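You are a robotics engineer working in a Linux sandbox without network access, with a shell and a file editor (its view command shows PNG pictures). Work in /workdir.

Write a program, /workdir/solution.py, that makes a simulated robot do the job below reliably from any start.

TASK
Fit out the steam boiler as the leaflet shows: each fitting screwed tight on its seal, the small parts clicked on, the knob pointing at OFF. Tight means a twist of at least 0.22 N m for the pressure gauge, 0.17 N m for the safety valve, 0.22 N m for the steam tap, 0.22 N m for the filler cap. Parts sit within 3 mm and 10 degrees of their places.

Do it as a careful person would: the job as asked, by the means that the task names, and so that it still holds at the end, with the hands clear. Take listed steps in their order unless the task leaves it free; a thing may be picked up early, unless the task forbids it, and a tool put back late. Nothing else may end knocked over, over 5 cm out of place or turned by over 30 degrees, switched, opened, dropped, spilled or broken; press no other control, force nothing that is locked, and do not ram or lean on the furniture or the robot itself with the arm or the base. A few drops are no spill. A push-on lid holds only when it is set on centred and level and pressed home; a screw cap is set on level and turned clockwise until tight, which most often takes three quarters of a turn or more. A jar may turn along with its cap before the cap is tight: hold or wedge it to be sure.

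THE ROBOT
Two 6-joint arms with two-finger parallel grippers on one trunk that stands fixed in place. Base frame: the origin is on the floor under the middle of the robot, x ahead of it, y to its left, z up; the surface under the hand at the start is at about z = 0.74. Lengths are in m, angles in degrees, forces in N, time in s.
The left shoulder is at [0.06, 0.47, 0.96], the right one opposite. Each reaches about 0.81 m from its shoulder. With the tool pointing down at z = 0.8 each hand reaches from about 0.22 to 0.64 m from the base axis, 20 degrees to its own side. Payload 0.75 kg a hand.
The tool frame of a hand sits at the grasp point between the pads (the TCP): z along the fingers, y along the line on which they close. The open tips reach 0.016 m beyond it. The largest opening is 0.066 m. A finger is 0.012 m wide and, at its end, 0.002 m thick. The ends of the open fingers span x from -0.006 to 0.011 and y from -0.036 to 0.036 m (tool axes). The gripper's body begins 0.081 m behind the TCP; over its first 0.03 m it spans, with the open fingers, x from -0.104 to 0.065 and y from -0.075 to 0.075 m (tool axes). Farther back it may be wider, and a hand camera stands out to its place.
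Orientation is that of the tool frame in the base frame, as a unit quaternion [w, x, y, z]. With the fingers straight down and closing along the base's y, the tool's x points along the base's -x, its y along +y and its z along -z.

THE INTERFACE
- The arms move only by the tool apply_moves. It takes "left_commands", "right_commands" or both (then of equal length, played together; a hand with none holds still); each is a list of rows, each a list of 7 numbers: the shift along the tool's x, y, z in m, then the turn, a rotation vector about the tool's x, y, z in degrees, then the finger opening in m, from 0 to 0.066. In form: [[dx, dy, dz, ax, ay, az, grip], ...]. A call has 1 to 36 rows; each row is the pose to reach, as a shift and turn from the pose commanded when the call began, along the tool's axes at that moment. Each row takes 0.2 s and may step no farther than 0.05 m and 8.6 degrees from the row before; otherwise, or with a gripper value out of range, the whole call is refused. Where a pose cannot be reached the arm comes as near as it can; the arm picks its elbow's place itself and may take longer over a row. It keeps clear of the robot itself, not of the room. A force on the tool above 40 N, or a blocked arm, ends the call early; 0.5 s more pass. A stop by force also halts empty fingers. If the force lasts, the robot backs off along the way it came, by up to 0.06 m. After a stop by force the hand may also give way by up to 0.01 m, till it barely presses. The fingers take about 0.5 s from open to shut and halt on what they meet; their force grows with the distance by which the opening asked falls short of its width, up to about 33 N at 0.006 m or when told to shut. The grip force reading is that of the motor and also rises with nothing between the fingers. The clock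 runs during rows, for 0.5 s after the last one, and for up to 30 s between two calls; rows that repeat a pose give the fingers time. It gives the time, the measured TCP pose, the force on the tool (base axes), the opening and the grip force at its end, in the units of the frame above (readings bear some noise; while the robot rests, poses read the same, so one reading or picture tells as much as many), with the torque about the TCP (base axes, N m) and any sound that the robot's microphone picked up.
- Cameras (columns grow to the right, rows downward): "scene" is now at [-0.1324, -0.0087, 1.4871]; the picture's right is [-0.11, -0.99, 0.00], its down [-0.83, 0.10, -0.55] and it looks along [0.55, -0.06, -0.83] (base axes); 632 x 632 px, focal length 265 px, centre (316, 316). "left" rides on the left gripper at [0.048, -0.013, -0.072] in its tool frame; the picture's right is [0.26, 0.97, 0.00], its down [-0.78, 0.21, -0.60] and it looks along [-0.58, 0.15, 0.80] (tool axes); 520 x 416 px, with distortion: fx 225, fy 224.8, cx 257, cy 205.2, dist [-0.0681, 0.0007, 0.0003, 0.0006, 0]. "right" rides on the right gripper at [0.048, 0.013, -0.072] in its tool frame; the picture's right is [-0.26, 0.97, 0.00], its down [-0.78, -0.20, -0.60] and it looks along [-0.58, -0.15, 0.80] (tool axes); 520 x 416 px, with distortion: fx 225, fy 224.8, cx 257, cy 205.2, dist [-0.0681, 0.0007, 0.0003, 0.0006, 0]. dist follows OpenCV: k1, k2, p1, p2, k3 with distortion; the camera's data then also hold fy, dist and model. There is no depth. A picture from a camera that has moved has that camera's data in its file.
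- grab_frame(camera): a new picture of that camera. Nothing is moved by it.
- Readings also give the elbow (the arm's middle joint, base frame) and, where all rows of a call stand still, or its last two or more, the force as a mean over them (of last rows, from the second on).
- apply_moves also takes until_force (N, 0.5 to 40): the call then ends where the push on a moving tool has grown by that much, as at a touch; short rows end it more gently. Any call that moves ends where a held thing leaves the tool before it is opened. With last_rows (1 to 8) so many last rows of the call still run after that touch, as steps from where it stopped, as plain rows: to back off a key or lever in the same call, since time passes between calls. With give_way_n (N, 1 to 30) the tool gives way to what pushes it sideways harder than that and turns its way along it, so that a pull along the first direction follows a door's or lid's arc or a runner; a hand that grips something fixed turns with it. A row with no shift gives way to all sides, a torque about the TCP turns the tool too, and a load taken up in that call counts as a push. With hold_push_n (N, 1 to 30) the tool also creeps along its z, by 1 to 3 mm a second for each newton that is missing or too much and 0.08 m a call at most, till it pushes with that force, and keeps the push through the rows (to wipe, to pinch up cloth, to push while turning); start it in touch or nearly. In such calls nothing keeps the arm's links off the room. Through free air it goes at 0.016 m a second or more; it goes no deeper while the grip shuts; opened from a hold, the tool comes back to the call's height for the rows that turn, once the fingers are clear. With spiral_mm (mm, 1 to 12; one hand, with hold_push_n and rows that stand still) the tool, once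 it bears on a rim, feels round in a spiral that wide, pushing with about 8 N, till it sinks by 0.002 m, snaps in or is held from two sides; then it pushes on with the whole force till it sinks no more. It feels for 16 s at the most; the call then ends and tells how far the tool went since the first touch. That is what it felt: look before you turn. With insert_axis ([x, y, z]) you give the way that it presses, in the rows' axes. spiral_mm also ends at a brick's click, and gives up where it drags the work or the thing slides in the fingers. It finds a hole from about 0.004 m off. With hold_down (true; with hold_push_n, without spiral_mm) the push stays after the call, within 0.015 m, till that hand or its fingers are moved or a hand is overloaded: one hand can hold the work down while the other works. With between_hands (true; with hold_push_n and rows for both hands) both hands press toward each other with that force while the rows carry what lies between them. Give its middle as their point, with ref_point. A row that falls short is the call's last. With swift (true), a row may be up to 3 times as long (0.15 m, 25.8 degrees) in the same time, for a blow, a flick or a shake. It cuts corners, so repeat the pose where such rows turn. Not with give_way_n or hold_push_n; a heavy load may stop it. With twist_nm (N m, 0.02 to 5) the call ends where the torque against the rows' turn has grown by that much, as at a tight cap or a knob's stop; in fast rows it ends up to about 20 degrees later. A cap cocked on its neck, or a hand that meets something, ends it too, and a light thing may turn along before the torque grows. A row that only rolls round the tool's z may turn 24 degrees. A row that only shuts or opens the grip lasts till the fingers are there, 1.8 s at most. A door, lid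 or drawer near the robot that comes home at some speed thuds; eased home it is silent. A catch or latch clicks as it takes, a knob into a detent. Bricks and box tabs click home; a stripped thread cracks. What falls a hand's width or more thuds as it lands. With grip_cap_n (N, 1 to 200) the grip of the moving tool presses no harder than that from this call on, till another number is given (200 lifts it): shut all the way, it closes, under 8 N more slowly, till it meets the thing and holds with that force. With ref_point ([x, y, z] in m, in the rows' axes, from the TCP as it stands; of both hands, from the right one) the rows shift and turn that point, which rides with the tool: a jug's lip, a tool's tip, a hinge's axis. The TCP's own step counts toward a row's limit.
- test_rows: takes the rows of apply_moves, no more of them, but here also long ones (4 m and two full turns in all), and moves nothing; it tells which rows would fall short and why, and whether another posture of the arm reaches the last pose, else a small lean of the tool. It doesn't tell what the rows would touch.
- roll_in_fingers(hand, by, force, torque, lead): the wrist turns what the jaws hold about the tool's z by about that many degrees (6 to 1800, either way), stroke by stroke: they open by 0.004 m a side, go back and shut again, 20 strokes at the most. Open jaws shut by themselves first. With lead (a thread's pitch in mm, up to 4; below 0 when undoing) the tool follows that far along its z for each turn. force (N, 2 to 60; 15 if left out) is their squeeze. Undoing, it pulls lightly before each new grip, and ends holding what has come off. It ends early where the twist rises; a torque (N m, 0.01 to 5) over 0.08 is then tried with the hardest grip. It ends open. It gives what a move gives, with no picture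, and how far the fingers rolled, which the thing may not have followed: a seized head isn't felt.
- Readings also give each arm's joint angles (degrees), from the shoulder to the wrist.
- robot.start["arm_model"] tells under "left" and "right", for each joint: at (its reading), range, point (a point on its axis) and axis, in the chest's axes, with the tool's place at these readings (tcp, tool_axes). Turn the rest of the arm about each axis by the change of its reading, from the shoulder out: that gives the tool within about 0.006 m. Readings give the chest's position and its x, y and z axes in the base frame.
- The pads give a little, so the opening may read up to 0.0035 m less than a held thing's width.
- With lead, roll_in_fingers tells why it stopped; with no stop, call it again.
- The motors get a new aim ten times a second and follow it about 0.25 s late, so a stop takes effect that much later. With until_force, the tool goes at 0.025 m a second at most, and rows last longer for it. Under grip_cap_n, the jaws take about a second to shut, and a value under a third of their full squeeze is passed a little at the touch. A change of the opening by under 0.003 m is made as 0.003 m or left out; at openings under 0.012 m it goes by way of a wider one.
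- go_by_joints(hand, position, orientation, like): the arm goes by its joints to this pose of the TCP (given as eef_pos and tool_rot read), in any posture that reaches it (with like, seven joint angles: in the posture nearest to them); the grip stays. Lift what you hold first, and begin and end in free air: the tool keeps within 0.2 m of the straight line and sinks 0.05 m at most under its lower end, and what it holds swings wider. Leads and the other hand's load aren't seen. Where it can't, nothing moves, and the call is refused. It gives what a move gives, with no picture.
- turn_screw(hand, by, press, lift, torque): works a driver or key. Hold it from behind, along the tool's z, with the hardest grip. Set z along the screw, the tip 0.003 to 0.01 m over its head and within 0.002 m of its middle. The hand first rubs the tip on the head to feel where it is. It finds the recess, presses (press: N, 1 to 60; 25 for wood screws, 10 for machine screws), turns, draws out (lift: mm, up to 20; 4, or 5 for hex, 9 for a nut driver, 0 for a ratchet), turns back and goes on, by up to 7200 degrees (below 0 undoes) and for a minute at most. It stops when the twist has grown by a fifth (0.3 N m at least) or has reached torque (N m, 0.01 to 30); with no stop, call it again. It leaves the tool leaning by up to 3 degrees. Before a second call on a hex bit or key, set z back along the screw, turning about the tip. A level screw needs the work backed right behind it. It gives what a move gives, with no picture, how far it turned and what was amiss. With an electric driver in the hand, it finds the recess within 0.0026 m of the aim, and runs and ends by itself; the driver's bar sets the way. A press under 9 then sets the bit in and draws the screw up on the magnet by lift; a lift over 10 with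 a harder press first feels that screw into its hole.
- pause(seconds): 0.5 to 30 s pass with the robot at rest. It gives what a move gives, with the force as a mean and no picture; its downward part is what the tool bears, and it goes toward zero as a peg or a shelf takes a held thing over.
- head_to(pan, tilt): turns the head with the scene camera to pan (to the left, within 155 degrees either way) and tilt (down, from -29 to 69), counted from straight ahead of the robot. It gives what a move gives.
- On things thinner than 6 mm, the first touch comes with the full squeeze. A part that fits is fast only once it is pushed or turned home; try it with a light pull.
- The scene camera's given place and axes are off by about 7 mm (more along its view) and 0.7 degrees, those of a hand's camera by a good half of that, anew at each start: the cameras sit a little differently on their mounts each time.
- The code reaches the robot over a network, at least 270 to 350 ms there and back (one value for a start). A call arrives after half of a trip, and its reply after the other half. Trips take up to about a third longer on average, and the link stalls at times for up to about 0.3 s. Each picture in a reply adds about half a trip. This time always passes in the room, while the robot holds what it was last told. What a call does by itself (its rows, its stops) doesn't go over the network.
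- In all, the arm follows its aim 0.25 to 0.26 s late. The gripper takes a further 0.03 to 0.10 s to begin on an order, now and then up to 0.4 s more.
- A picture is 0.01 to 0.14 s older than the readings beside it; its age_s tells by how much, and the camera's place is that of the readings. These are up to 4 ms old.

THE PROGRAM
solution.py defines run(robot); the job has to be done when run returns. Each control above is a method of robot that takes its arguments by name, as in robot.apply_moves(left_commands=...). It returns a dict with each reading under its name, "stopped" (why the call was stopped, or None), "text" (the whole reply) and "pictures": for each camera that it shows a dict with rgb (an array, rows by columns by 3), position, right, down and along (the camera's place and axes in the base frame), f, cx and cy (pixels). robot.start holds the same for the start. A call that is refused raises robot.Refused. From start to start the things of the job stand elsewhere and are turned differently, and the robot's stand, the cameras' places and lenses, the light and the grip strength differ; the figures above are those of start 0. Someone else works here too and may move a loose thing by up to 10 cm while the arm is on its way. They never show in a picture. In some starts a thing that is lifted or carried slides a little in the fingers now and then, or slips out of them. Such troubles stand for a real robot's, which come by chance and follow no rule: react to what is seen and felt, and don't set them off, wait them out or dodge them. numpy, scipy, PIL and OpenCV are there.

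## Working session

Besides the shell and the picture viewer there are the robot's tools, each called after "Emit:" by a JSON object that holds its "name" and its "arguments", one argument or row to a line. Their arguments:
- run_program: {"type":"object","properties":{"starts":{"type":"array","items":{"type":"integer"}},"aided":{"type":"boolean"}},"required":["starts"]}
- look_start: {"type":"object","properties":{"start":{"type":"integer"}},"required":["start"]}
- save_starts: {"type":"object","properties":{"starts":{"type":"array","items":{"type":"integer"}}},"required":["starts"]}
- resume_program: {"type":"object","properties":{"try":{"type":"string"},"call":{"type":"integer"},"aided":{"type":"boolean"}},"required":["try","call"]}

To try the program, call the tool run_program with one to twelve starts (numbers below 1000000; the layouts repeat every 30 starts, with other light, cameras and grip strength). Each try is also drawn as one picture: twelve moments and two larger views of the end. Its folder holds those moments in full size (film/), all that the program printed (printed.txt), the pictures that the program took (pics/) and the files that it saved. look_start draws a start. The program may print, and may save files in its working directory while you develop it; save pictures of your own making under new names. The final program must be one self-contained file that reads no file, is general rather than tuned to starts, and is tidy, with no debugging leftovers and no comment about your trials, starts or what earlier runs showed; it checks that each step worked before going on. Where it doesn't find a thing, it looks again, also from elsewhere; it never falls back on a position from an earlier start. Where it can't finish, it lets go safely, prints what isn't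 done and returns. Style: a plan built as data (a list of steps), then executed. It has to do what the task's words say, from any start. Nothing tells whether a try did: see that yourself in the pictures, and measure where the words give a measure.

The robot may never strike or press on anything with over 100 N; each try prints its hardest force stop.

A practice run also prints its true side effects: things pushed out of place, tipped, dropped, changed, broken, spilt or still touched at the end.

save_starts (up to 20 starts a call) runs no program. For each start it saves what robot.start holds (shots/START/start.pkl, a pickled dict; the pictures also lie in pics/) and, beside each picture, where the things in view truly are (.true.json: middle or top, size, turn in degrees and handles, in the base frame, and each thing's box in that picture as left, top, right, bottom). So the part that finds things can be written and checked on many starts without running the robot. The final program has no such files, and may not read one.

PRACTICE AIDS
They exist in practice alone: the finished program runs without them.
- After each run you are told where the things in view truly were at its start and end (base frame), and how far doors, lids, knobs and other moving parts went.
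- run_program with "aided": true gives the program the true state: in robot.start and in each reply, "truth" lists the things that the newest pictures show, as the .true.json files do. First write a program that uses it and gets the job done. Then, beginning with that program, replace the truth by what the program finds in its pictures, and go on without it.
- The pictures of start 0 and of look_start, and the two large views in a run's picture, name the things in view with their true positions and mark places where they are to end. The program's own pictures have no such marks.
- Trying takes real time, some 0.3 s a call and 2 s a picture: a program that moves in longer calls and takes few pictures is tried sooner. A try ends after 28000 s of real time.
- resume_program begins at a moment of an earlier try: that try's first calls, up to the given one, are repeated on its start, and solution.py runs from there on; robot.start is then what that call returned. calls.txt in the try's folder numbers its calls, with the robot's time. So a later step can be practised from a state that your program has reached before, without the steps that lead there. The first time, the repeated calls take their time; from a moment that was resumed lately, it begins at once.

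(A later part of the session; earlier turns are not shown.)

```bash
cd /workdir && cp -r src dev/src_v13 && wc -l src/*.py && cat mk.sh && cat src/a_geometry.py src/b_arm.py
```

```text
   114 src/a_geometry.py
   337 src/b_arm.py
   132 src/c_space.py
   137 src/d_solids.py
   218 src/e_vision.py
   208 src/f_things.py
   406 src/g_world.py
   110 src/h_moves.py
   213 src/i_grasps.py
   330 src/j_hands.py
   288 src/k_mates.py
    25 src/l_plan.py
    21 src/m_run.py
  2539 total
#!/bin/bash
# usage: mk.sh experiment.py  -> builds solution.py from src + recorder + experiment
cd /workdir && cat src/[a-y]_*.py dev/rec.py dev/hlp.py dev/$1 > solution.py && python3 -c "import ast;ast.parse(open('solution.py').read())"
import re
from collections import namedtuple
from contextlib import suppress
from functools import cached_property
from itertools import product

import cv2
import numpy as np
from scipy.spatial import ConvexHull
from scipy.spatial.transform import Rotation

# ---------------------------------------------------------------------------- rigid geometry
# Poses are 4x4 matrices, lengths are in metres and angles in degrees.

MM = 0.001
UP = np.array([0.0, 0.0, 1.0])
norm = np.linalg.norm


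def unit(v):
    return np.asarray(v, float) / np.maximum(norm(v, axis=-1, keepdims=True), 1e-12)


def ramp(value, low, high):
    return np.clip((value - low) / (high - low), 0, 1)


def turn(vector):
    return Rotation.from_rotvec(np.radians(vector)).as_matrix()


def turn_of(R):
    return Rotation.from_matrix(R).as_rotvec(degrees=True)


def pose(p=(0, 0, 0), R=None):
    T = np.eye(4)
    T[:3, 3] = p
    if R is not None:
        T[:3, :3] = R
    return T


def identities(shape):
    return np.tile(np.eye(4), shape + (1, 1))


def rot(axis, angle):
    """The turn about the axis 'x', 'y' or 'z'; an array of angles gives an array of poses."""
    i, j = {'x': (1, 2), 'y': (2, 0), 'z': (0, 1)}[axis]
    T = identities(np.shape(angle))
    T[..., i, i] = T[..., j, j] = np.cos(np.radians(angle))
    T[..., j, i] = np.sin(np.radians(angle))
    T[..., i, j] = -T[..., j, i]
    return T


def shift(x=0.0, y=0.0, z=0.0):
    T = identities(np.broadcast(x, y, z).shape)
    T[..., 0, 3], T[..., 1, 3], T[..., 2, 3] = x, y, z
    return T


def above(T, height):
    return shift(z=height) @ T


def inverse(T):
    return np.linalg.inv(T)


def apply(T, points):
    points = np.asarray(points, float)
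    if points.ndim == 1:
        return T[..., :3, :3] @ points + T[..., :3, 3]
    return points @ np.swapaxes(T[..., :3, :3], -1, -2) + T[..., None, :3, 3]


def nudge(T, x, centre=None):
    """T shifted by x[:3] and turned by x[3:] about a centre, all in the outer frame."""
    x = np.asarray(x, float)
    centre = T[:3, 3] if centre is None else centre
    move = identities(x.shape[:-1])
    move[..., :3, :3] = turn(x[..., 3:6])
    move[..., :3, 3] = centre + x[..., :3] - move[..., :3, :3] @ centre
    return move @ T


def gap(A, B):
    """The nudge that takes pose B to pose A."""
    return np.r_[A[:3, 3] - B[:3, 3], turn_of(A[:3, :3] @ B[:3, :3].T)]


def between(A, B, step=0.006, swing=3.0):
    """Poses along the straight way from A to B, both included."""
    x = gap(B, A)
    count = int(max(norm(x[:3]) / step, norm(x[3:]) / swing)) + 2
    return nudge(A, np.linspace(0, 1, count)[:, None] * x)


def wrap(angle, period=360.0):
    return (angle + period / 2) % period - period / 2


def heading(v):
    return np.degrees(np.arctan2(v[..., 1], v[..., 0]))


def angle_between(a, b):
    return np.degrees(np.arccos(np.clip((unit(a) * unit(b)).sum(-1), -1, 1)))


def tilt_of(T):
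    return angle_between(T[..., :3, 2], UP)


# ---------------------------------------------------------------------------- the arms
# Joints: waist, shoulder, elbow, forearm roll, wrist pitch, wrist roll.

SIDES = ('left', 'right')
SIGN = {'left': 1, 'right': -1}
SHOULDER = {side: np.array([0.06, 0.47 * SIGN[side], 0.96]) for side in SIDES}
UPPER_ARM, CRANK, FOREARM, HAND = np.hypot(0.3, 0.06), np.degrees(np.arctan2(0.06, 0.3)), 0.3, 0.2
LOWEST = np.array([-110, -70, 27, -160, 15, -168.0])
HIGHEST = np.array([110, 68, 165, 160, 119, 168.0])
STIFFNESS = np.array([120, 200, 400, 58, 200, 20.0])  # N m per radian
STRAIN = 18  # N upward, a reading that the joints' friction does not account for
STRETCHED = 43  # an elbow angle below which its friction reads as a force that may stop a slow move
WIDE = 0.066
TIP = np.array([0.0043, 0.0, 0.016])
RUB_LINES = np.array([0, 0, 0.7, 1.3, 1.9, 2.5, 3, 1.5, 0, -0.7, -1.3, -1.9, -2.5, -3, -3]) * MM


class Trouble(Exception):
    """A step went otherwise than planned."""


class Hopeless(Trouble):
    """A trouble that another try would not mend."""


def forward(side, q):
    """The tool pose at joint angles q."""
    q = np.moveaxis(np.asarray(q, float), -1, 0)
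    return (shift(*SHOULDER[side]) @ rot('z', q[0]) @ rot('y', q[1]) @ shift(0.06, 0, 0.3) @ rot('y', q[2])
            @ shift(z=FOREARM) @ rot('z', q[3]) @ rot('y', q[4]) @ rot('z', q[5]) @ shift(z=HAND))


def solve(side, T):
    """The joint angles for tool pose T, with the elbow up and the wrist bent down."""
    wrist = T[..., :3, 3] - HAND * T[..., :3, 2] - SHOULDER[side]
    cosine = ((wrist ** 2).sum(-1) - UPPER_ARM ** 2 - FOREARM ** 2) / (2 * UPPER_ARM * FOREARM)
    bend = np.arccos(np.clip(cosine, -1, 1))
    pitch = np.arctan2(norm(wrist[..., :2], axis=-1), wrist[..., 2]) \
        - np.arctan2(FOREARM * np.sin(bend), UPPER_ARM + FOREARM * np.cos(bend))
    waist, shoulder, elbow = heading(wrist), np.degrees(pitch) - CRANK, np.degrees(bend) + CRANK
    M = rot('y', -shoulder - elbow) @ rot('z', -waist) @ T
    return np.stack([waist, shoulder, elbow, heading(M[..., :2, 2]), tilt_of(M),
                     heading(M[..., 2, :2] * [-1, 1])], -1)


def slack(q):
    """Degrees left to the nearest working limit of a joint; negative beyond one."""
    return np.minimum(q - LOWEST, HIGHEST - q).min(-1)


def jacobian(side, q, point):
    """How a point on the tool shifts, and the tool turns, for a degree of each joint."""
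    T = forward(side, np.vstack([q, q + 0.01 * np.eye(6)])) @ pose(point)
    return np.stack([gap(moved, T[0]) * 100 for moved in T[1:]], 1)


def stiff_step(side, q, point, move):
    """The joint step that shifts a point on the tool while the elbow stays still."""
    return np.linalg.pinv(jacobian(side, q, point)[:3] * [1, 1, 0, 1, 1, 0]) @ move


def nominal_mount(side):
    s = SIGN[side]
    axes = np.array([[0.2572 * s, 0.9663, 0], [-0.7755, 0.2064 * s, -0.5966], [-0.5765, 0.1534 * s, 0.8026]])
    return pose([0.048, -0.013 * s, -0.072], Rotation.from_matrix(axes.T).as_matrix())


def servo_model(q):
    """How far each joint sags from its aim, and how far friction makes it trail."""
    _, shoulder, elbow, roll, pitch, _ = np.moveaxis(np.radians(q), -1, 0)
    sine, cosine = np.sin(shoulder + elbow), np.cos(shoulder + elbow)
    upper, fore, one = 0.06 * np.cos(shoulder) + 0.3 * np.sin(shoulder), 0.3 * sine, np.ones(np.shape(roll))
    hand = HAND * (sine * np.cos(pitch) + cosine * np.sin(pitch) * np.cos(roll))
    sag = [0 * one, 0.03 + 3.83 * upper + 2.31 * fore + 1.71 * hand, -0.35 + 2.43 * fore + 0.19 * hand,
           -2.7 * HAND * sine * np.sin(pitch) * np.sin(roll), 1.2 * hand, 0 * one]
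    friction = [0.12 * one, 0.5 + 1.46 * upper + 1.36 * fore + 0.51 * hand, 0.05 + 1.68 * fore - 1.92 * hand,
                0.2 * one, 0.3 * one, 0.25 * one]
    return np.stack(sag, -1), np.stack(friction, -1)


class Arm:
    """One arm: what it was told, what it reads, and where it truly is."""

    def __init__(self, robot, side, pair):
        self.robot, self.side, self.pair = robot, side, pair
        self.offset = np.zeros(6)
        self.mount, self.stand = nominal_mount(side), np.eye(4)
        self.aim, self.in_step = None, False
        self.lean = np.zeros(6)
        self.grip = self.spread = WIDE
        self.held = self.grasp = self.in_hand = None
        self.clicks = 0
        self.take_reading(robot.start)

    def take_reading(self, reply):
        w, x, y, z = reply[self.side + '_tool_rot']
        read = pose(reply[self.side + '_eef_pos'], Rotation.from_quat([x, y, z, w]).as_matrix())
        self.read = solve(self.side, read)
        self.width, self.squeeze = reply[self.side + '_gripper_width'], reply[self.side + '_grasp_force']
        self.force, self.torque = (np.array(reply[self.side + name]) for name in ('_contact_force', '_ft_torque'))
        self.stop, self.reply = reply['stopped'] or '', reply
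        self.in_step &= not self.stop  # a stop of either arm resets what both were told
        self.clicks += bool(re.search('heard.*(snap|click)', reply['text']))

    def call(self, control, **arguments):
        try:
            reply = getattr(self.robot, control)(**arguments)
        except self.robot.Refused as refusal:
            raise Trouble(f'the {self.side} arm refused a move: {refusal}') from refusal
        for arm in self.pair.values():
            arm.take_reading(reply)

    @property
    def cradling(self):
        return self.held is not None and self.grasp.hold.loose

    @property
    def misled(self):
        """Whether the last stop may have been brought on by the joints' friction alone."""
        return 'force' in self.stop and self.q[2] < STRETCHED and self.force[2] < STRAIN

    @property
    def q(self):
        return self.read + self.offset

    @property
    def tool(self):
        return self.tool_at(self.q)

    def tool_at(self, q):
        return self.stand @ forward(self.side, q)

    def joints_for(self, T):
        return solve(self.side, inverse(self.stand) @ T)

    def jump(self, q):
        """Goes by the joints through free air, which also makes the commanded pose known."""
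        aim = q - self.offset - servo_model(q)[0]
        T = forward(self.side, aim)
        x, y, z, w = Rotation.from_matrix(T[:3, :3]).as_quat()
        like = np.insert(aim * [-SIGN[self.side], 1, 1, -SIGN[self.side], 1, -SIGN[self.side]], 2, 0)
        self.call('go_by_joints', hand=self.side, position=T[:3, 3].tolist(), orientation=[w, x, y, z],
                  like=like.tolist())
        self.aim = self.read - servo_model(self.q)[0] if self.stop else aim
        self.in_step, self.lean = not self.stop, np.zeros(6)

    def command(self, aims, pace=1.0, wait=0, **options):
        """Plays a path of commanded joint angles; pace is the share of the top speed."""
        aims = np.vstack([self.aim, aims])
        T = forward(self.side, aims)
        swing = Rotation.from_matrix(np.swapaxes(T[:-1, :3, :3], 1, 2) @ T[1:, :3, :3]).magnitude()
        lengths = np.maximum.reduce([norm(np.diff(T[:, :3, 3], axis=0), axis=1) / 0.042, np.degrees(swing) / 7.6,
                                     np.abs(np.diff(aims, axis=0)).max(1) / 10]) / pace
        lengths = np.maximum(lengths, -np.diff(aims[:, 2]) / np.interp(aims[1:, 2], (50, 85), (3, 10)))  # stretch slowly
        clock = np.r_[0, np.cumsum(lengths + 1e-9)]
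        ticks = np.linspace(0, clock[-1], int(clock[-1]) + 2)[1:]
        aims = np.stack([np.interp(ticks, clock, joint) for joint in aims.T], 1)
        aims = np.vstack([aims, np.tile(aims[-1], (wait, 1))])
        while len(aims):
            steps = inverse(forward(self.side, self.aim)) @ forward(self.side, aims[:36])
            turns = turn_of(steps[:, :3, :3])
            count = 1 + int(np.cumprod(norm(np.diff(turns, axis=0), axis=1) < 8.5).sum())
            rows = np.c_[steps[:, :3, 3], turns, np.full(len(steps), self.grip)][:count]
            lead = self.aim - self.read
            self.call('apply_moves', **{self.side + '_commands': rows.tolist()}, **options)
            if self.cradling and 'left the tool' in self.stop:  # a cradled ring rattles between the pads
                row = re.search(r'row (\d+)', self.stop)
                aims, lean = aims[min(int(row[1]) if row else count, len(aims) - 1):], self.lean
                self.jump(self.q)
                self.lean = lean
            elif self.stop or 'out of reach' in self.reply['text']:
                self.aim = self.read + (-servo_model(self.q)[0] if self.stop else np.clip(lead, -2, 2))
                self.in_step = False
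                return False
            else:
                self.aim, aims = aims[count - 1], aims[count:]
        return True

    def insist(self, went):
        if not went:
            raise Trouble(f'the {self.side} arm was stopped: {self.stop or "out of reach"}')

    def follow(self, path, **options):
        """Leads the joints along a path of true angles, allowing for their sag and friction."""
        path = np.vstack([self.q, path])
        leans = [self.lean]
        for step in np.diff(path, axis=0):
            leans.append(np.clip(leans[-1] + step / 0.2, -1, 1))
        path, leans = np.insert(path, 1, path[0], 0), np.insert(leans, 1, leans[1], 0)
        sag, friction = servo_model(path)
        aims = path - self.offset - sag + 0.85 * friction * leans
        aims += (self.aim - aims[0]) * np.exp(-norm(path - path[0], axis=1, keepdims=True) / 40)
        self.lean = leans[-1]
        return self.command(aims[1:], **options)

    def glide(self, path, pace):
        """Follows a path through free air, taking it up again where the friction of a stretched arm has stopped it."""
        for _ in range(5):
            if self.follow(path, pace=pace):
                return True
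            path = path[min(np.abs(path - self.q).sum(1).argmin() + 1, len(path) - 1):]
            if not self.misled and not ('force' in self.stop and self.q[2] < 70 and path[-1, 2] < STRETCHED):
                break
            self.lean, pace = np.zeros(6), min(pace, 0.5)
        return False

    def slide(self, T, pace):
        """Moves the tool along a straight line."""
        path = self.joints_for(between(self.tool, T)[1:])
        if slack(path).min() < min(-5, slack(self.q) - 1):
            raise Trouble('the arm cannot reach that far')
        return self.glide(path, pace)

    def bear(self, T, point, force):
        """Aims at T, and beyond it by as much as makes a point on the tool push straight down with this force."""
        q = self.joints_for(T)
        sag, friction = servo_model(q)
        torques = np.degrees(jacobian(self.side, self.q, point)[:3]).T @ (-UP * force)
        lead = np.degrees(torques / STIFFNESS) + 0.85 * friction * np.eye(6)[1]
        return self.command([q - self.offset - sag + lead], pace=0.15)

    def relax(self):
        """Makes the arm carry just its own weight where it is."""
        self.lean = np.zeros(6)
        self.command([self.read - servo_model(self.q)[0]], pace=0.3)

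    def step_to(self, aim, way=1):
        """Takes a small step; a shoulder that is to go that way is first led to where it stops sticking."""
        if way * (aim[1] - self.aim[1]) > 0:
            sag, friction = servo_model(self.q)
            aim[1] += way * max(0, way * (self.read - sag - self.aim)[1] + 0.85 * friction[1])
            self.lean[1] = way
        self.insist(self.command([aim], wait=1) or self.misled)

    def step_down(self, error, drop, point):
        """Sinks by a step, and takes out most of what a point on the tool is off sideways and in its attitude."""
        aim = self.tool_at(self.aim)
        step = error * [0.6, 0.6, 0, 0.4, 0.4, 0.4] - drop * np.eye(6)[2]
        self.step_to(self.joints_for(nudge(aim, step, apply(aim, point))))

    def inch(self, error, drop, point):
        """A finer step: down or up by the shoulder alone, and sideways by the wrist, which has the least play."""
        rates, step = jacobian(self.side, self.q, point)[:3], np.zeros(6)
        across = error[:2] * 0.9 / max(1, norm(error[:2]) / (2 * MM))
        way = np.sign(drop)
        step[1] = way * max(0, way * np.linalg.solve(rates[:, [1, 3, 4]], np.r_[across, -drop])[0])
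        step[3:5] = np.linalg.solve(rates[:2, 3:5], across - rates[:2, 1] * step[1])
        self.step_to(self.aim + np.clip(step, -3, 3), way)

    def twist(self, T):
        """The torque on the hand about the axis of pose T, with the joints' friction in it."""
        return (self.torque + np.cross(self.tool[:3, 3] - T[:3, 3], self.force)) @ T[:3, 2]

    def error(self, T, point):
        return gap(T @ pose(point), self.tool @ pose(point))

    def home_in(self, T, point, across):
        """Comes down on T till a point on the tool is no farther off sideways than that, or a few steps at that
        height have not got it there."""
        heights = []
        while len(heights) < 18 and np.sum(np.less(heights, 3 * MM)) < 10 and self.force[2] < STRAIN:
            error = self.error(T, point)
            heights.append(-error[2])
            if heights[-1] < MM and norm(error[:2]) < across:
                return
            if heights[-1] > 3 * MM and len(heights) > 4 and heights[-5] - heights[-1] < 1.2 * MM:
                break
            drop = np.clip(0.65 * heights[-1], 0, (6 if heights[-1] > 0.012 else 3.5) * MM) * (heights[-1] > 0.6 * MM)
            (self.step_down if heights[-1] > 4 * MM and self.q[2] > STRETCHED else self.inch)(error, drop, point)
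        if self.error(T, point)[2] < -4 * MM:
            raise Trouble(f'something is in the way of the {self.side} hand')

    def sink(self, T, point, patience=3):
        """Sinks toward T till it is there or bears lightly on something; returns the height left."""
        heights = [-self.error(T, point)[2]]
        while heights[-1] > 0.5 * MM and self.force[2] < STRAIN \
                and (len(heights) <= patience or heights[-1 - patience] - heights[-1] > 1.5 * MM):
            self.inch(self.error(T, point), np.clip(heights[-1], 1.2 * MM, 2.5 * MM), point)
            heights.append(-self.error(T, point)[2])
        return heights[-1]

    def creep(self, goal, point):
        """Leads a point on the tool toward a goal in small steps, minding its height most and its track least.
        The elbow stays still, and the shoulder, which moves in jerks, is spared."""
        error = goal - apply(self.tool, point)
        way = unit(error)
        care = 0.4 * np.eye(3) + 0.6 * np.outer(way, way) + np.outer(UP, UP)
        for _ in range(int(norm(error) / (4 * MM)) + 3):
            if error @ way > 2 * MM:
                rates = np.vstack([care @ jacobian(self.side, self.q, point)[:3], np.diag([1, 8, 999, 1, 1, 999]) * MM])
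                move = 0.6 * error + way * (min(error @ way, 6 * MM) - 0.6 * error @ way)
                step = np.linalg.pinv(rates)[:, :3] @ care @ move
                self.step_to(self.aim + step, np.sign(step[1]) * (abs(step[1]) > 0.25))
                error = goal - apply(self.tool, point)

    def ease_up(self, height, point):
        """Lifts a point on the tool straight up, step by step."""
        T = above(self.tool, height)
        for _ in range(10):
            if self.error(T, point)[2] > 0:
                self.inch(self.error(T, point), -3 * MM, point)

    def rub(self, T, point):
        """Rubs a point on the tool to and fro over T, line by line, till it drops; returns T moved to that place.
        The shoulder stays as it is, and so does its light push."""
        along = unit(self.tool[:3, 1] * [1, 1, 0])
        axes, weights = np.array([np.cross(along, UP), along]), np.array([5000] * 3 + [1] * 3)
        moves = (np.linalg.pinv(weights[:, None] * jacobian(self.side, self.q, point) * [1, 0, 1, 1, 1, 1]) * weights)[:, :3]
        first = error = self.error(T, point)
        aim, lag, play = self.aim + moves @ (first[:3] * [1, 1, 0]), 0.0, np.array([2.5, -2.5]) * MM
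        for i, line in enumerate(RUB_LINES):
            wanted = np.array([line, (-1) ** i * 3 * MM])
            self.insist(self.command([aim + moves @ axes.T @ (wanted + [lag, play[i % 2]])], pace=0.06))
            error = self.error(T, point)
            if error[2] - first[2] > 1.6 * MM:
                break
            short = wanted + axes @ error[:3]
            lag, play[i % 2] = np.clip([lag + 0.6 * short[0], play[i % 2] + short[1]], -0.009, 0.009)
        self.insist(self.command([aim - moves @ (error[:3] * [1, 1, 0])], pace=0.1))
        return pose(-error[:3] * [1, 1, 0]) @ T

    def push(self, T, point, hardest, enough=99):
        """Pushes down ever harder, till there is a click or it bears at T with enough force; returns the height
        left."""
        force, clicks, counter = 3, self.clicks, np.zeros(3)
        left = self.sink(T, point)
        while force <= hardest and self.clicks == clicks:
            went = self.bear(pose(counter) @ above(T, left - 0.002), point, force)
            error = self.error(T, point)[:3]
            before, left, counter = left, -error[2], np.clip(counter + error * [0.7, 0.7, 0], -0.005, 0.005)
            if not went or left < -2.5 * MM or left < 2 * MM and before - left < 0.3 * MM and force >= enough:
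                break
            force += 3 * (before - left < 2.5 * MM)
        self.relax()
        return left
```

```bash
cd /workdir && cat src/c_space.py src/d_solids.py
```

```text
# ---------------------------------------------------------------------------- free space

TABLE = 0.74


class Bulk:
    """A box or an upright cylinder in its own frame, for keeping clear of."""

    def __init__(self, T, half, round_=False):
        self.T, self.half, self.round = T, np.asarray(half, float), round_
        self.back, self.radius = inverse(T), norm(half)

    def moved(self, T):
        return Bulk(T @ self.T, self.half, self.round)

    def distance(self, points):
        d = np.abs(points @ self.back[:3, :3].T + self.back[:3, 3])
        if self.round:
            d = np.stack([np.hypot(d[..., 0], d[..., 1]), d[..., 2]], -1)
        d -= self.half[-d.shape[-1]:]
        return norm(np.maximum(d, 0), axis=-1) + np.minimum(d.max(-1), 0)

    def surface(self):
        """Points spread over the outside."""
        heights = np.linspace(-1, 1, int(self.half[2] / 0.006) + 2)
        angles = np.radians(np.arange(0, 360, 30))
        ring = np.c_[np.cos(angles), np.sin(angles)] if self.round else \
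            np.array([(1, 1), (1, -1), (-1, 1), (-1, -1)])
        return apply(self.T, np.array([[x, y, z] for z in heights for x, y in ring]) * self.half)


def post(radius, low, high, at=(0, 0)):
    """A cylinder from sizes in mm."""
    return Bulk(shift(at[0] * MM, at[1] * MM, (low + high) / 2 * MM),
                np.array([radius, radius, (high - low) / 2]) * MM, True)


def slab(x, y, z):
    """A box from its spans in mm."""
    spans = np.array([x, y, z]) * MM
    return Bulk(pose(spans.mean(1)), np.diff(spans)[:, 0] / 2)


def finger_section(z):
    """The spans of a finger at z along the tool: across it, and outward from the half opening (mm)."""
    return [np.interp(z, [-55, 16], ends) for ends in ((-26.4, -0.65), (23.35, 9.17), (7.13, 0), (32.9, 1.93))]


def gripper_balls():
    """Balls (x, y, z, radius in mm) that cover one finger, and those that cover the rest of the hand."""
    finger = []
    for z in (16, 11, 5, -2, -10, -19, -29, -40, -52, -66):
        low, high, inner, outer = finger_section(z)
        low, high, outer = (-21, 21, 28) if z < -60 else (low, 28, 28) if z < -45 else (low, high, outer)
        finger += [(x, y, z, (16 - z) * 0.04) for x in np.linspace(low, high, 3)
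                   for y in ((inner, outer) if z > -15 else (inner, (inner + outer) / 2, outer))]
    body = [(x, y, -97, 19) for x in (-16, 16) for y in np.linspace(-62, 62, 7)]
    body += [(54, y, -81, 13) for y in (-15, 15)]
    body += [(x, y, z, 14) for x, z in ((-96, -110), (-78, -119), (-50, -118)) for y in (-10, 10)]
    body += [(x, y, z, 5) for x, z in ((-100, -96), (-83, -104), (-65, -112), (-109, -116)) for y in (-20, -7, 7, 20)]
    body += [(0, 0, -128, 30), (0, 0, -155, 32), (0, 0, -180, 35), (0, 0, -205, 35)]
    return np.array(finger) * MM, np.array(body) * MM


FINGER_BALLS, BODY_BALLS = gripper_balls()


def hand_balls(width):
    finger = FINGER_BALLS + [0, width / 2, 0, 0]
    return np.vstack([finger, finger * [1, -1, 1, 1], BODY_BALLS])


def clearance(tools, balls, bulks, enough=0.03):
    """For each tool pose, the least gap between the balls that ride on it and the table or a bulk."""
    tools = tools.reshape(-1, 4, 4)
    points = apply(tools, balls[:, :3])
    points[..., 2] += 2.5 * MM * (balls[:, 2] > 0.004)  # fingertips may come right down on what is below them
    gaps = (points[..., 2] - TABLE - balls[:, 3]).min(1, initial=enough)
    coarse = apply(tools, np.array([(0, 0, -0.02), (0, 0, -0.13)]))
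    reach = [np.max((norm(balls[:, :3] - (0, 0, z), axis=1) + balls[:, 3])[part], initial=0) + enough
             for z, part in ((-0.02, balls[:, 2] > -0.06), (-0.13, balls[:, 2] <= -0.06))]
    for bulk in bulks:
        near = (bulk.distance(coarse) < reach).any(1) & (gaps > -0.004)
        if near.any():
            gaps[near] = np.minimum(gaps[near], (bulk.distance(points[near]) - balls[:, 3]).min(1))
    return gaps


def joint_line(a, b):
    count = int(np.max(np.abs(b - a) * [1, 1, 0.8, 0.3, 0.35, 0.2]) / 1.5) + 2
    return np.linspace(a, b, count)


def lifted(arm, q, height):
    """The joint angles that put the tool that much higher, and nearer to the shoulder if need be."""
    T = arm.tool_at(q)
    inward = unit((SHOULDER[arm.side] - T[:3, 3]) * [1, 1, 0])
    options = arm.joints_for(np.array([pose(UP * height + inward * d) @ T for d in np.arange(0, 0.16, 0.005)]))
    return next((option for option in options if slack(option) > -4 and option[2] > min(q[2] - 8, 45)), q)


def route(arm, start, goal, balls, bulks, margin=0.025):
    """A joint path that keeps a margin, less only where it leaves its start and nears its goal."""
    ends = arm.tool_at(np.array([start, goal]))
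    end_gaps = clearance(ends, balls, bulks)

    def line_is_free(a, b):
        T = arm.tool_at(joint_line(a, b))
        wanted = [gap_ - 0.002 + 0.2 * norm(T[:, :3, 3] - end[:3, 3], axis=1) for gap_, end in zip(end_gaps, ends)]
        return np.all(clearance(T, balls, bulks) >= np.minimum(margin, np.minimum(*wanted)))

    heights = (0, 0.04, 0.08, 0.13, 0.19, 0.26)
    leaving, nearing = ([q if h == 0 else lifted(arm, q, h) for h in heights] for q in (start, goal))
    ways = [[start, leaving[i], nearing[j], goal] for i in range(6) for j in range(6)]
    ways.sort(key=lambda way: sum(len(joint_line(a, b)) for a, b in zip(way, way[1:])))
    rng = np.random.default_rng(0)
    for _ in range(40):
        via = (start + goal) / 2 + rng.normal(size=6) * [20, 12, 15, 20, 15, 20] + [0, -25, 10, 0, 0, 0]
        ways.append([start, leaving[rng.integers(4)], np.clip(via, LOWEST, HIGHEST), nearing[rng.integers(4)], goal])
    checked = {}
    for way in ways:
        for a, b in zip(way, way[1:]):
            key = a.tobytes() + b.tobytes()
            if key not in checked:
                checked[key] = line_is_free(a, b)
            if not checked[key]:
                break
        else:
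            return np.vstack([start] + [joint_line(a, b)[1:] for a, b in zip(way, way[1:])])
    return None


# ---------------------------------------------------------------------------- shapes, as cameras see them

RED, GREEN, BLUE, BRASS, STEEL, GREY, BLACK, WHITE, PALE, WOOD, VAGUE, HOLE, NOTHING = range(13)


class Solid:
    """A convex body of one material, lofted through rings of corner points."""

    def __init__(self, rings, material):
        a = np.asarray(rings, float)
        b = np.roll(a, -1, 1)
        count, sides = a.shape[:2]
        self.material, self.rings, self.corners = material, a, a.reshape(-1, 3)
        self.centre = self.corners.mean(0)
        self.radius = norm(self.corners - self.centre, axis=1).max()
        caps = [np.cross(a[i], b[i]).sum(0) for i in (0, -1)]
        normals = unit(np.vstack([np.cross(b[1:] - a[:-1], a[1:] - b[:-1]).reshape(-1, 3), caps]))
        on_face = np.vstack([((a[1:] + b[:-1]) / 2).reshape(-1, 3), a[0, 0], a[-1, 0]])
        self.normals = normals * np.sign(((on_face - self.centre) * normals).sum(1))[:, None]
        self.offsets = (self.normals * on_face).sum(1)
        walls = np.arange((count - 1) * sides).reshape(count - 1, sides)
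        bands = np.vstack([np.full(sides, walls.size), walls, np.full(sides, walls.size + 1)])
        self.start = np.vstack([a.reshape(-1, 3), a[:-1].reshape(-1, 3)])
        self.end = np.vstack([b.reshape(-1, 3), a[1:].reshape(-1, 3)])
        self.faces = np.c_[np.r_[bands[:-1].ravel(), walls.ravel()],
                           np.r_[bands[1:].ravel(), np.roll(walls, 1, 1).ravel()]]

    def moved(self, T):
        return Solid(apply(T, self.rings), self.material)

    def hit(self, eye, rays):
        """Distance along each unit ray to this solid, infinite where the ray misses it."""
        slope = rays @ self.normals.T + 1e-12
        t = (self.offsets - self.normals @ eye) / slope
        enter = np.where(slope < 0, t, -np.inf).max(1)
        leave = np.where(slope > 0, t, np.inf).min(1)
        return np.where((enter < leave) & (enter > 0), enter, np.inf)

    def outline(self, eye):
        """Start, end and outward direction of the edges that bound this solid as seen from the eye."""
        front = self.normals @ eye > self.offsets
        edges = front[self.faces[:, 0]] != front[self.faces[:, 1]]
        return self.start[edges], self.end[edges], self.normals[self.faces[edges]].sum(1)


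def lathe(material, profile, at=(0, 0), sides=24, phase=0.0, frame=None):
    """A turned solid from (radius, height) pairs in mm; with few sides, a prism."""
    angles = np.radians(phase + np.arange(sides) * 360 / sides)
    grow = 1 + 3.3 / sides ** 2 if sides > 10 else 1.0
    rings = np.array([np.c_[at[0] + r * grow * np.cos(angles), at[1] + r * grow * np.sin(angles),
                            np.full(sides, z)] for r, z in profile]) * MM
    return Solid(rings if frame is None else apply(frame, rings), material)


def drum(material, radius, low, high, chamfer=0.0, **placing):
    top = [(radius, high - chamfer), (radius - chamfer, high)] if chamfer else [(radius, high)]
    return lathe(material, [(radius, low)] + top, **placing)


def loft(material, *sections):
    """A solid through rectangles, each given as (x span, y span, height) in mm."""
    return Solid(np.array([[(x[0], y[0], z), (x[1], y[0], z), (x[1], y[1], z), (x[0], y[1], z)]
                           for x, y, z in sections]) * MM, material)


def block(material, x, y, z):
    return loft(material, (x, y, z[0]), (x, y, z[1]))


def washer(material, inner, outer, height, pieces=18):
    """The pieces of a flat ring, from sizes in mm."""
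    angles = np.linspace(0, 2 * np.pi, pieces + 1)
    spokes = np.c_[np.cos(angles), np.sin(angles), 0 * angles] * (1 + 3.3 / pieces ** 2)
    return [Solid((np.array([inner * a, outer * a, outer * b, inner * b]) + [[[0, 0, 0]], [[0, 0, height]]]) * MM,
                  material) for a, b in zip(spokes, spokes[1:])]


def within_cone(centres, radii, rays):
    """Which balls each ray from the origin passes through: one row for a ball."""
    along = np.maximum(centres @ rays.T, 0)
    return (centres ** 2).sum(-1)[..., None] - along ** 2 < np.square(radii)[..., None]


class Shape:
    """Solids that move as one."""

    def __init__(self, *solids):
        self.solids = solids
        self.centres = np.array([solid.centre for solid in solids])
        self.radii = np.array([solid.radius for solid in solids])
        self.corners = np.vstack([solid.corners for solid in solids])
        self.centre = (self.corners.min(0) + self.corners.max(0)) / 2
        self.radius = norm(self.corners - self.centre, axis=1).max()

    def squashed(self, across, squash):
        """This shape, which is a ring's, made that much narrower along a direction."""
        spokes = [unit(solid.rings * [1, 1, 0]) for solid in self.solids]
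        return Shape(*(Solid(solid.rings + squash * out * (0.5 - (out @ across)[..., None] ** 2), solid.material)
                       for solid, out in zip(self.solids, spokes)))

    @cached_property
    def skin(self):
        """Points spread evenly over the open faces, with their normals and materials; the length
        of a normal is the point's weight, which makes small patches of a colour count for more."""
        rng, samples = np.random.default_rng(0), []
        hulls = [ConvexHull(solid.corners) for solid in self.solids]
        density = 300 / sum(hull.area for hull in hulls)
        for solid, hull in zip(self.solids, hulls):
            a, b, c = np.moveaxis(solid.corners[hull.simplices], 1, 0)
            areas = np.cumsum(norm(np.cross(b - a, c - a), axis=1)) / 2 * density
            faces = np.searchsorted(areas, np.arange(rng.random(), areas[-1]))
            points = np.einsum('nk,nkd->nd', rng.dirichlet([1, 1, 1], len(faces)), solid.corners[hull.simplices[faces]])
            samples.append(np.c_[points, hull.equations[faces, :3], np.full(len(faces), solid.material)])
        samples = np.vstack(samples)
        outside = samples[:, :3] + 0.02 * MM * samples[:, 3:6]
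        buried = np.any([(outside @ solid.normals.T < solid.offsets).all(1) for solid in self.solids], 0)
        samples = samples[~buried & (samples[:, 6] != HOLE)]
        materials = samples[:, 6].astype(int)
        return samples[:, :3], samples[:, 3:6] / np.sqrt(np.bincount(materials)[materials, None] + 3), materials


def cast(bodies, rays):
    """Distance and material of what each ray meets first; bodies are (shape, pose in the camera's frame)."""
    distance, material = np.full(len(rays), np.inf), np.full(len(rays), NOTHING)
    for shape, T in bodies:
        near = np.flatnonzero(within_cone(apply(T, shape.centre), shape.radius, rays))
        if not len(near):
            continue
        eye, local = -T[:3, 3] @ T[:3, :3], rays[near] @ T[:3, :3]
        for solid, passes in zip(shape.solids, within_cone(shape.centres - eye, shape.radii, local)):
            if passes.any():
                t, which = solid.hit(eye, local[passes]), near[passes]
                closer = t < distance[which]
                distance[which[closer]], material[which[closer]] = t[closer], solid.material
    return distance, material
```

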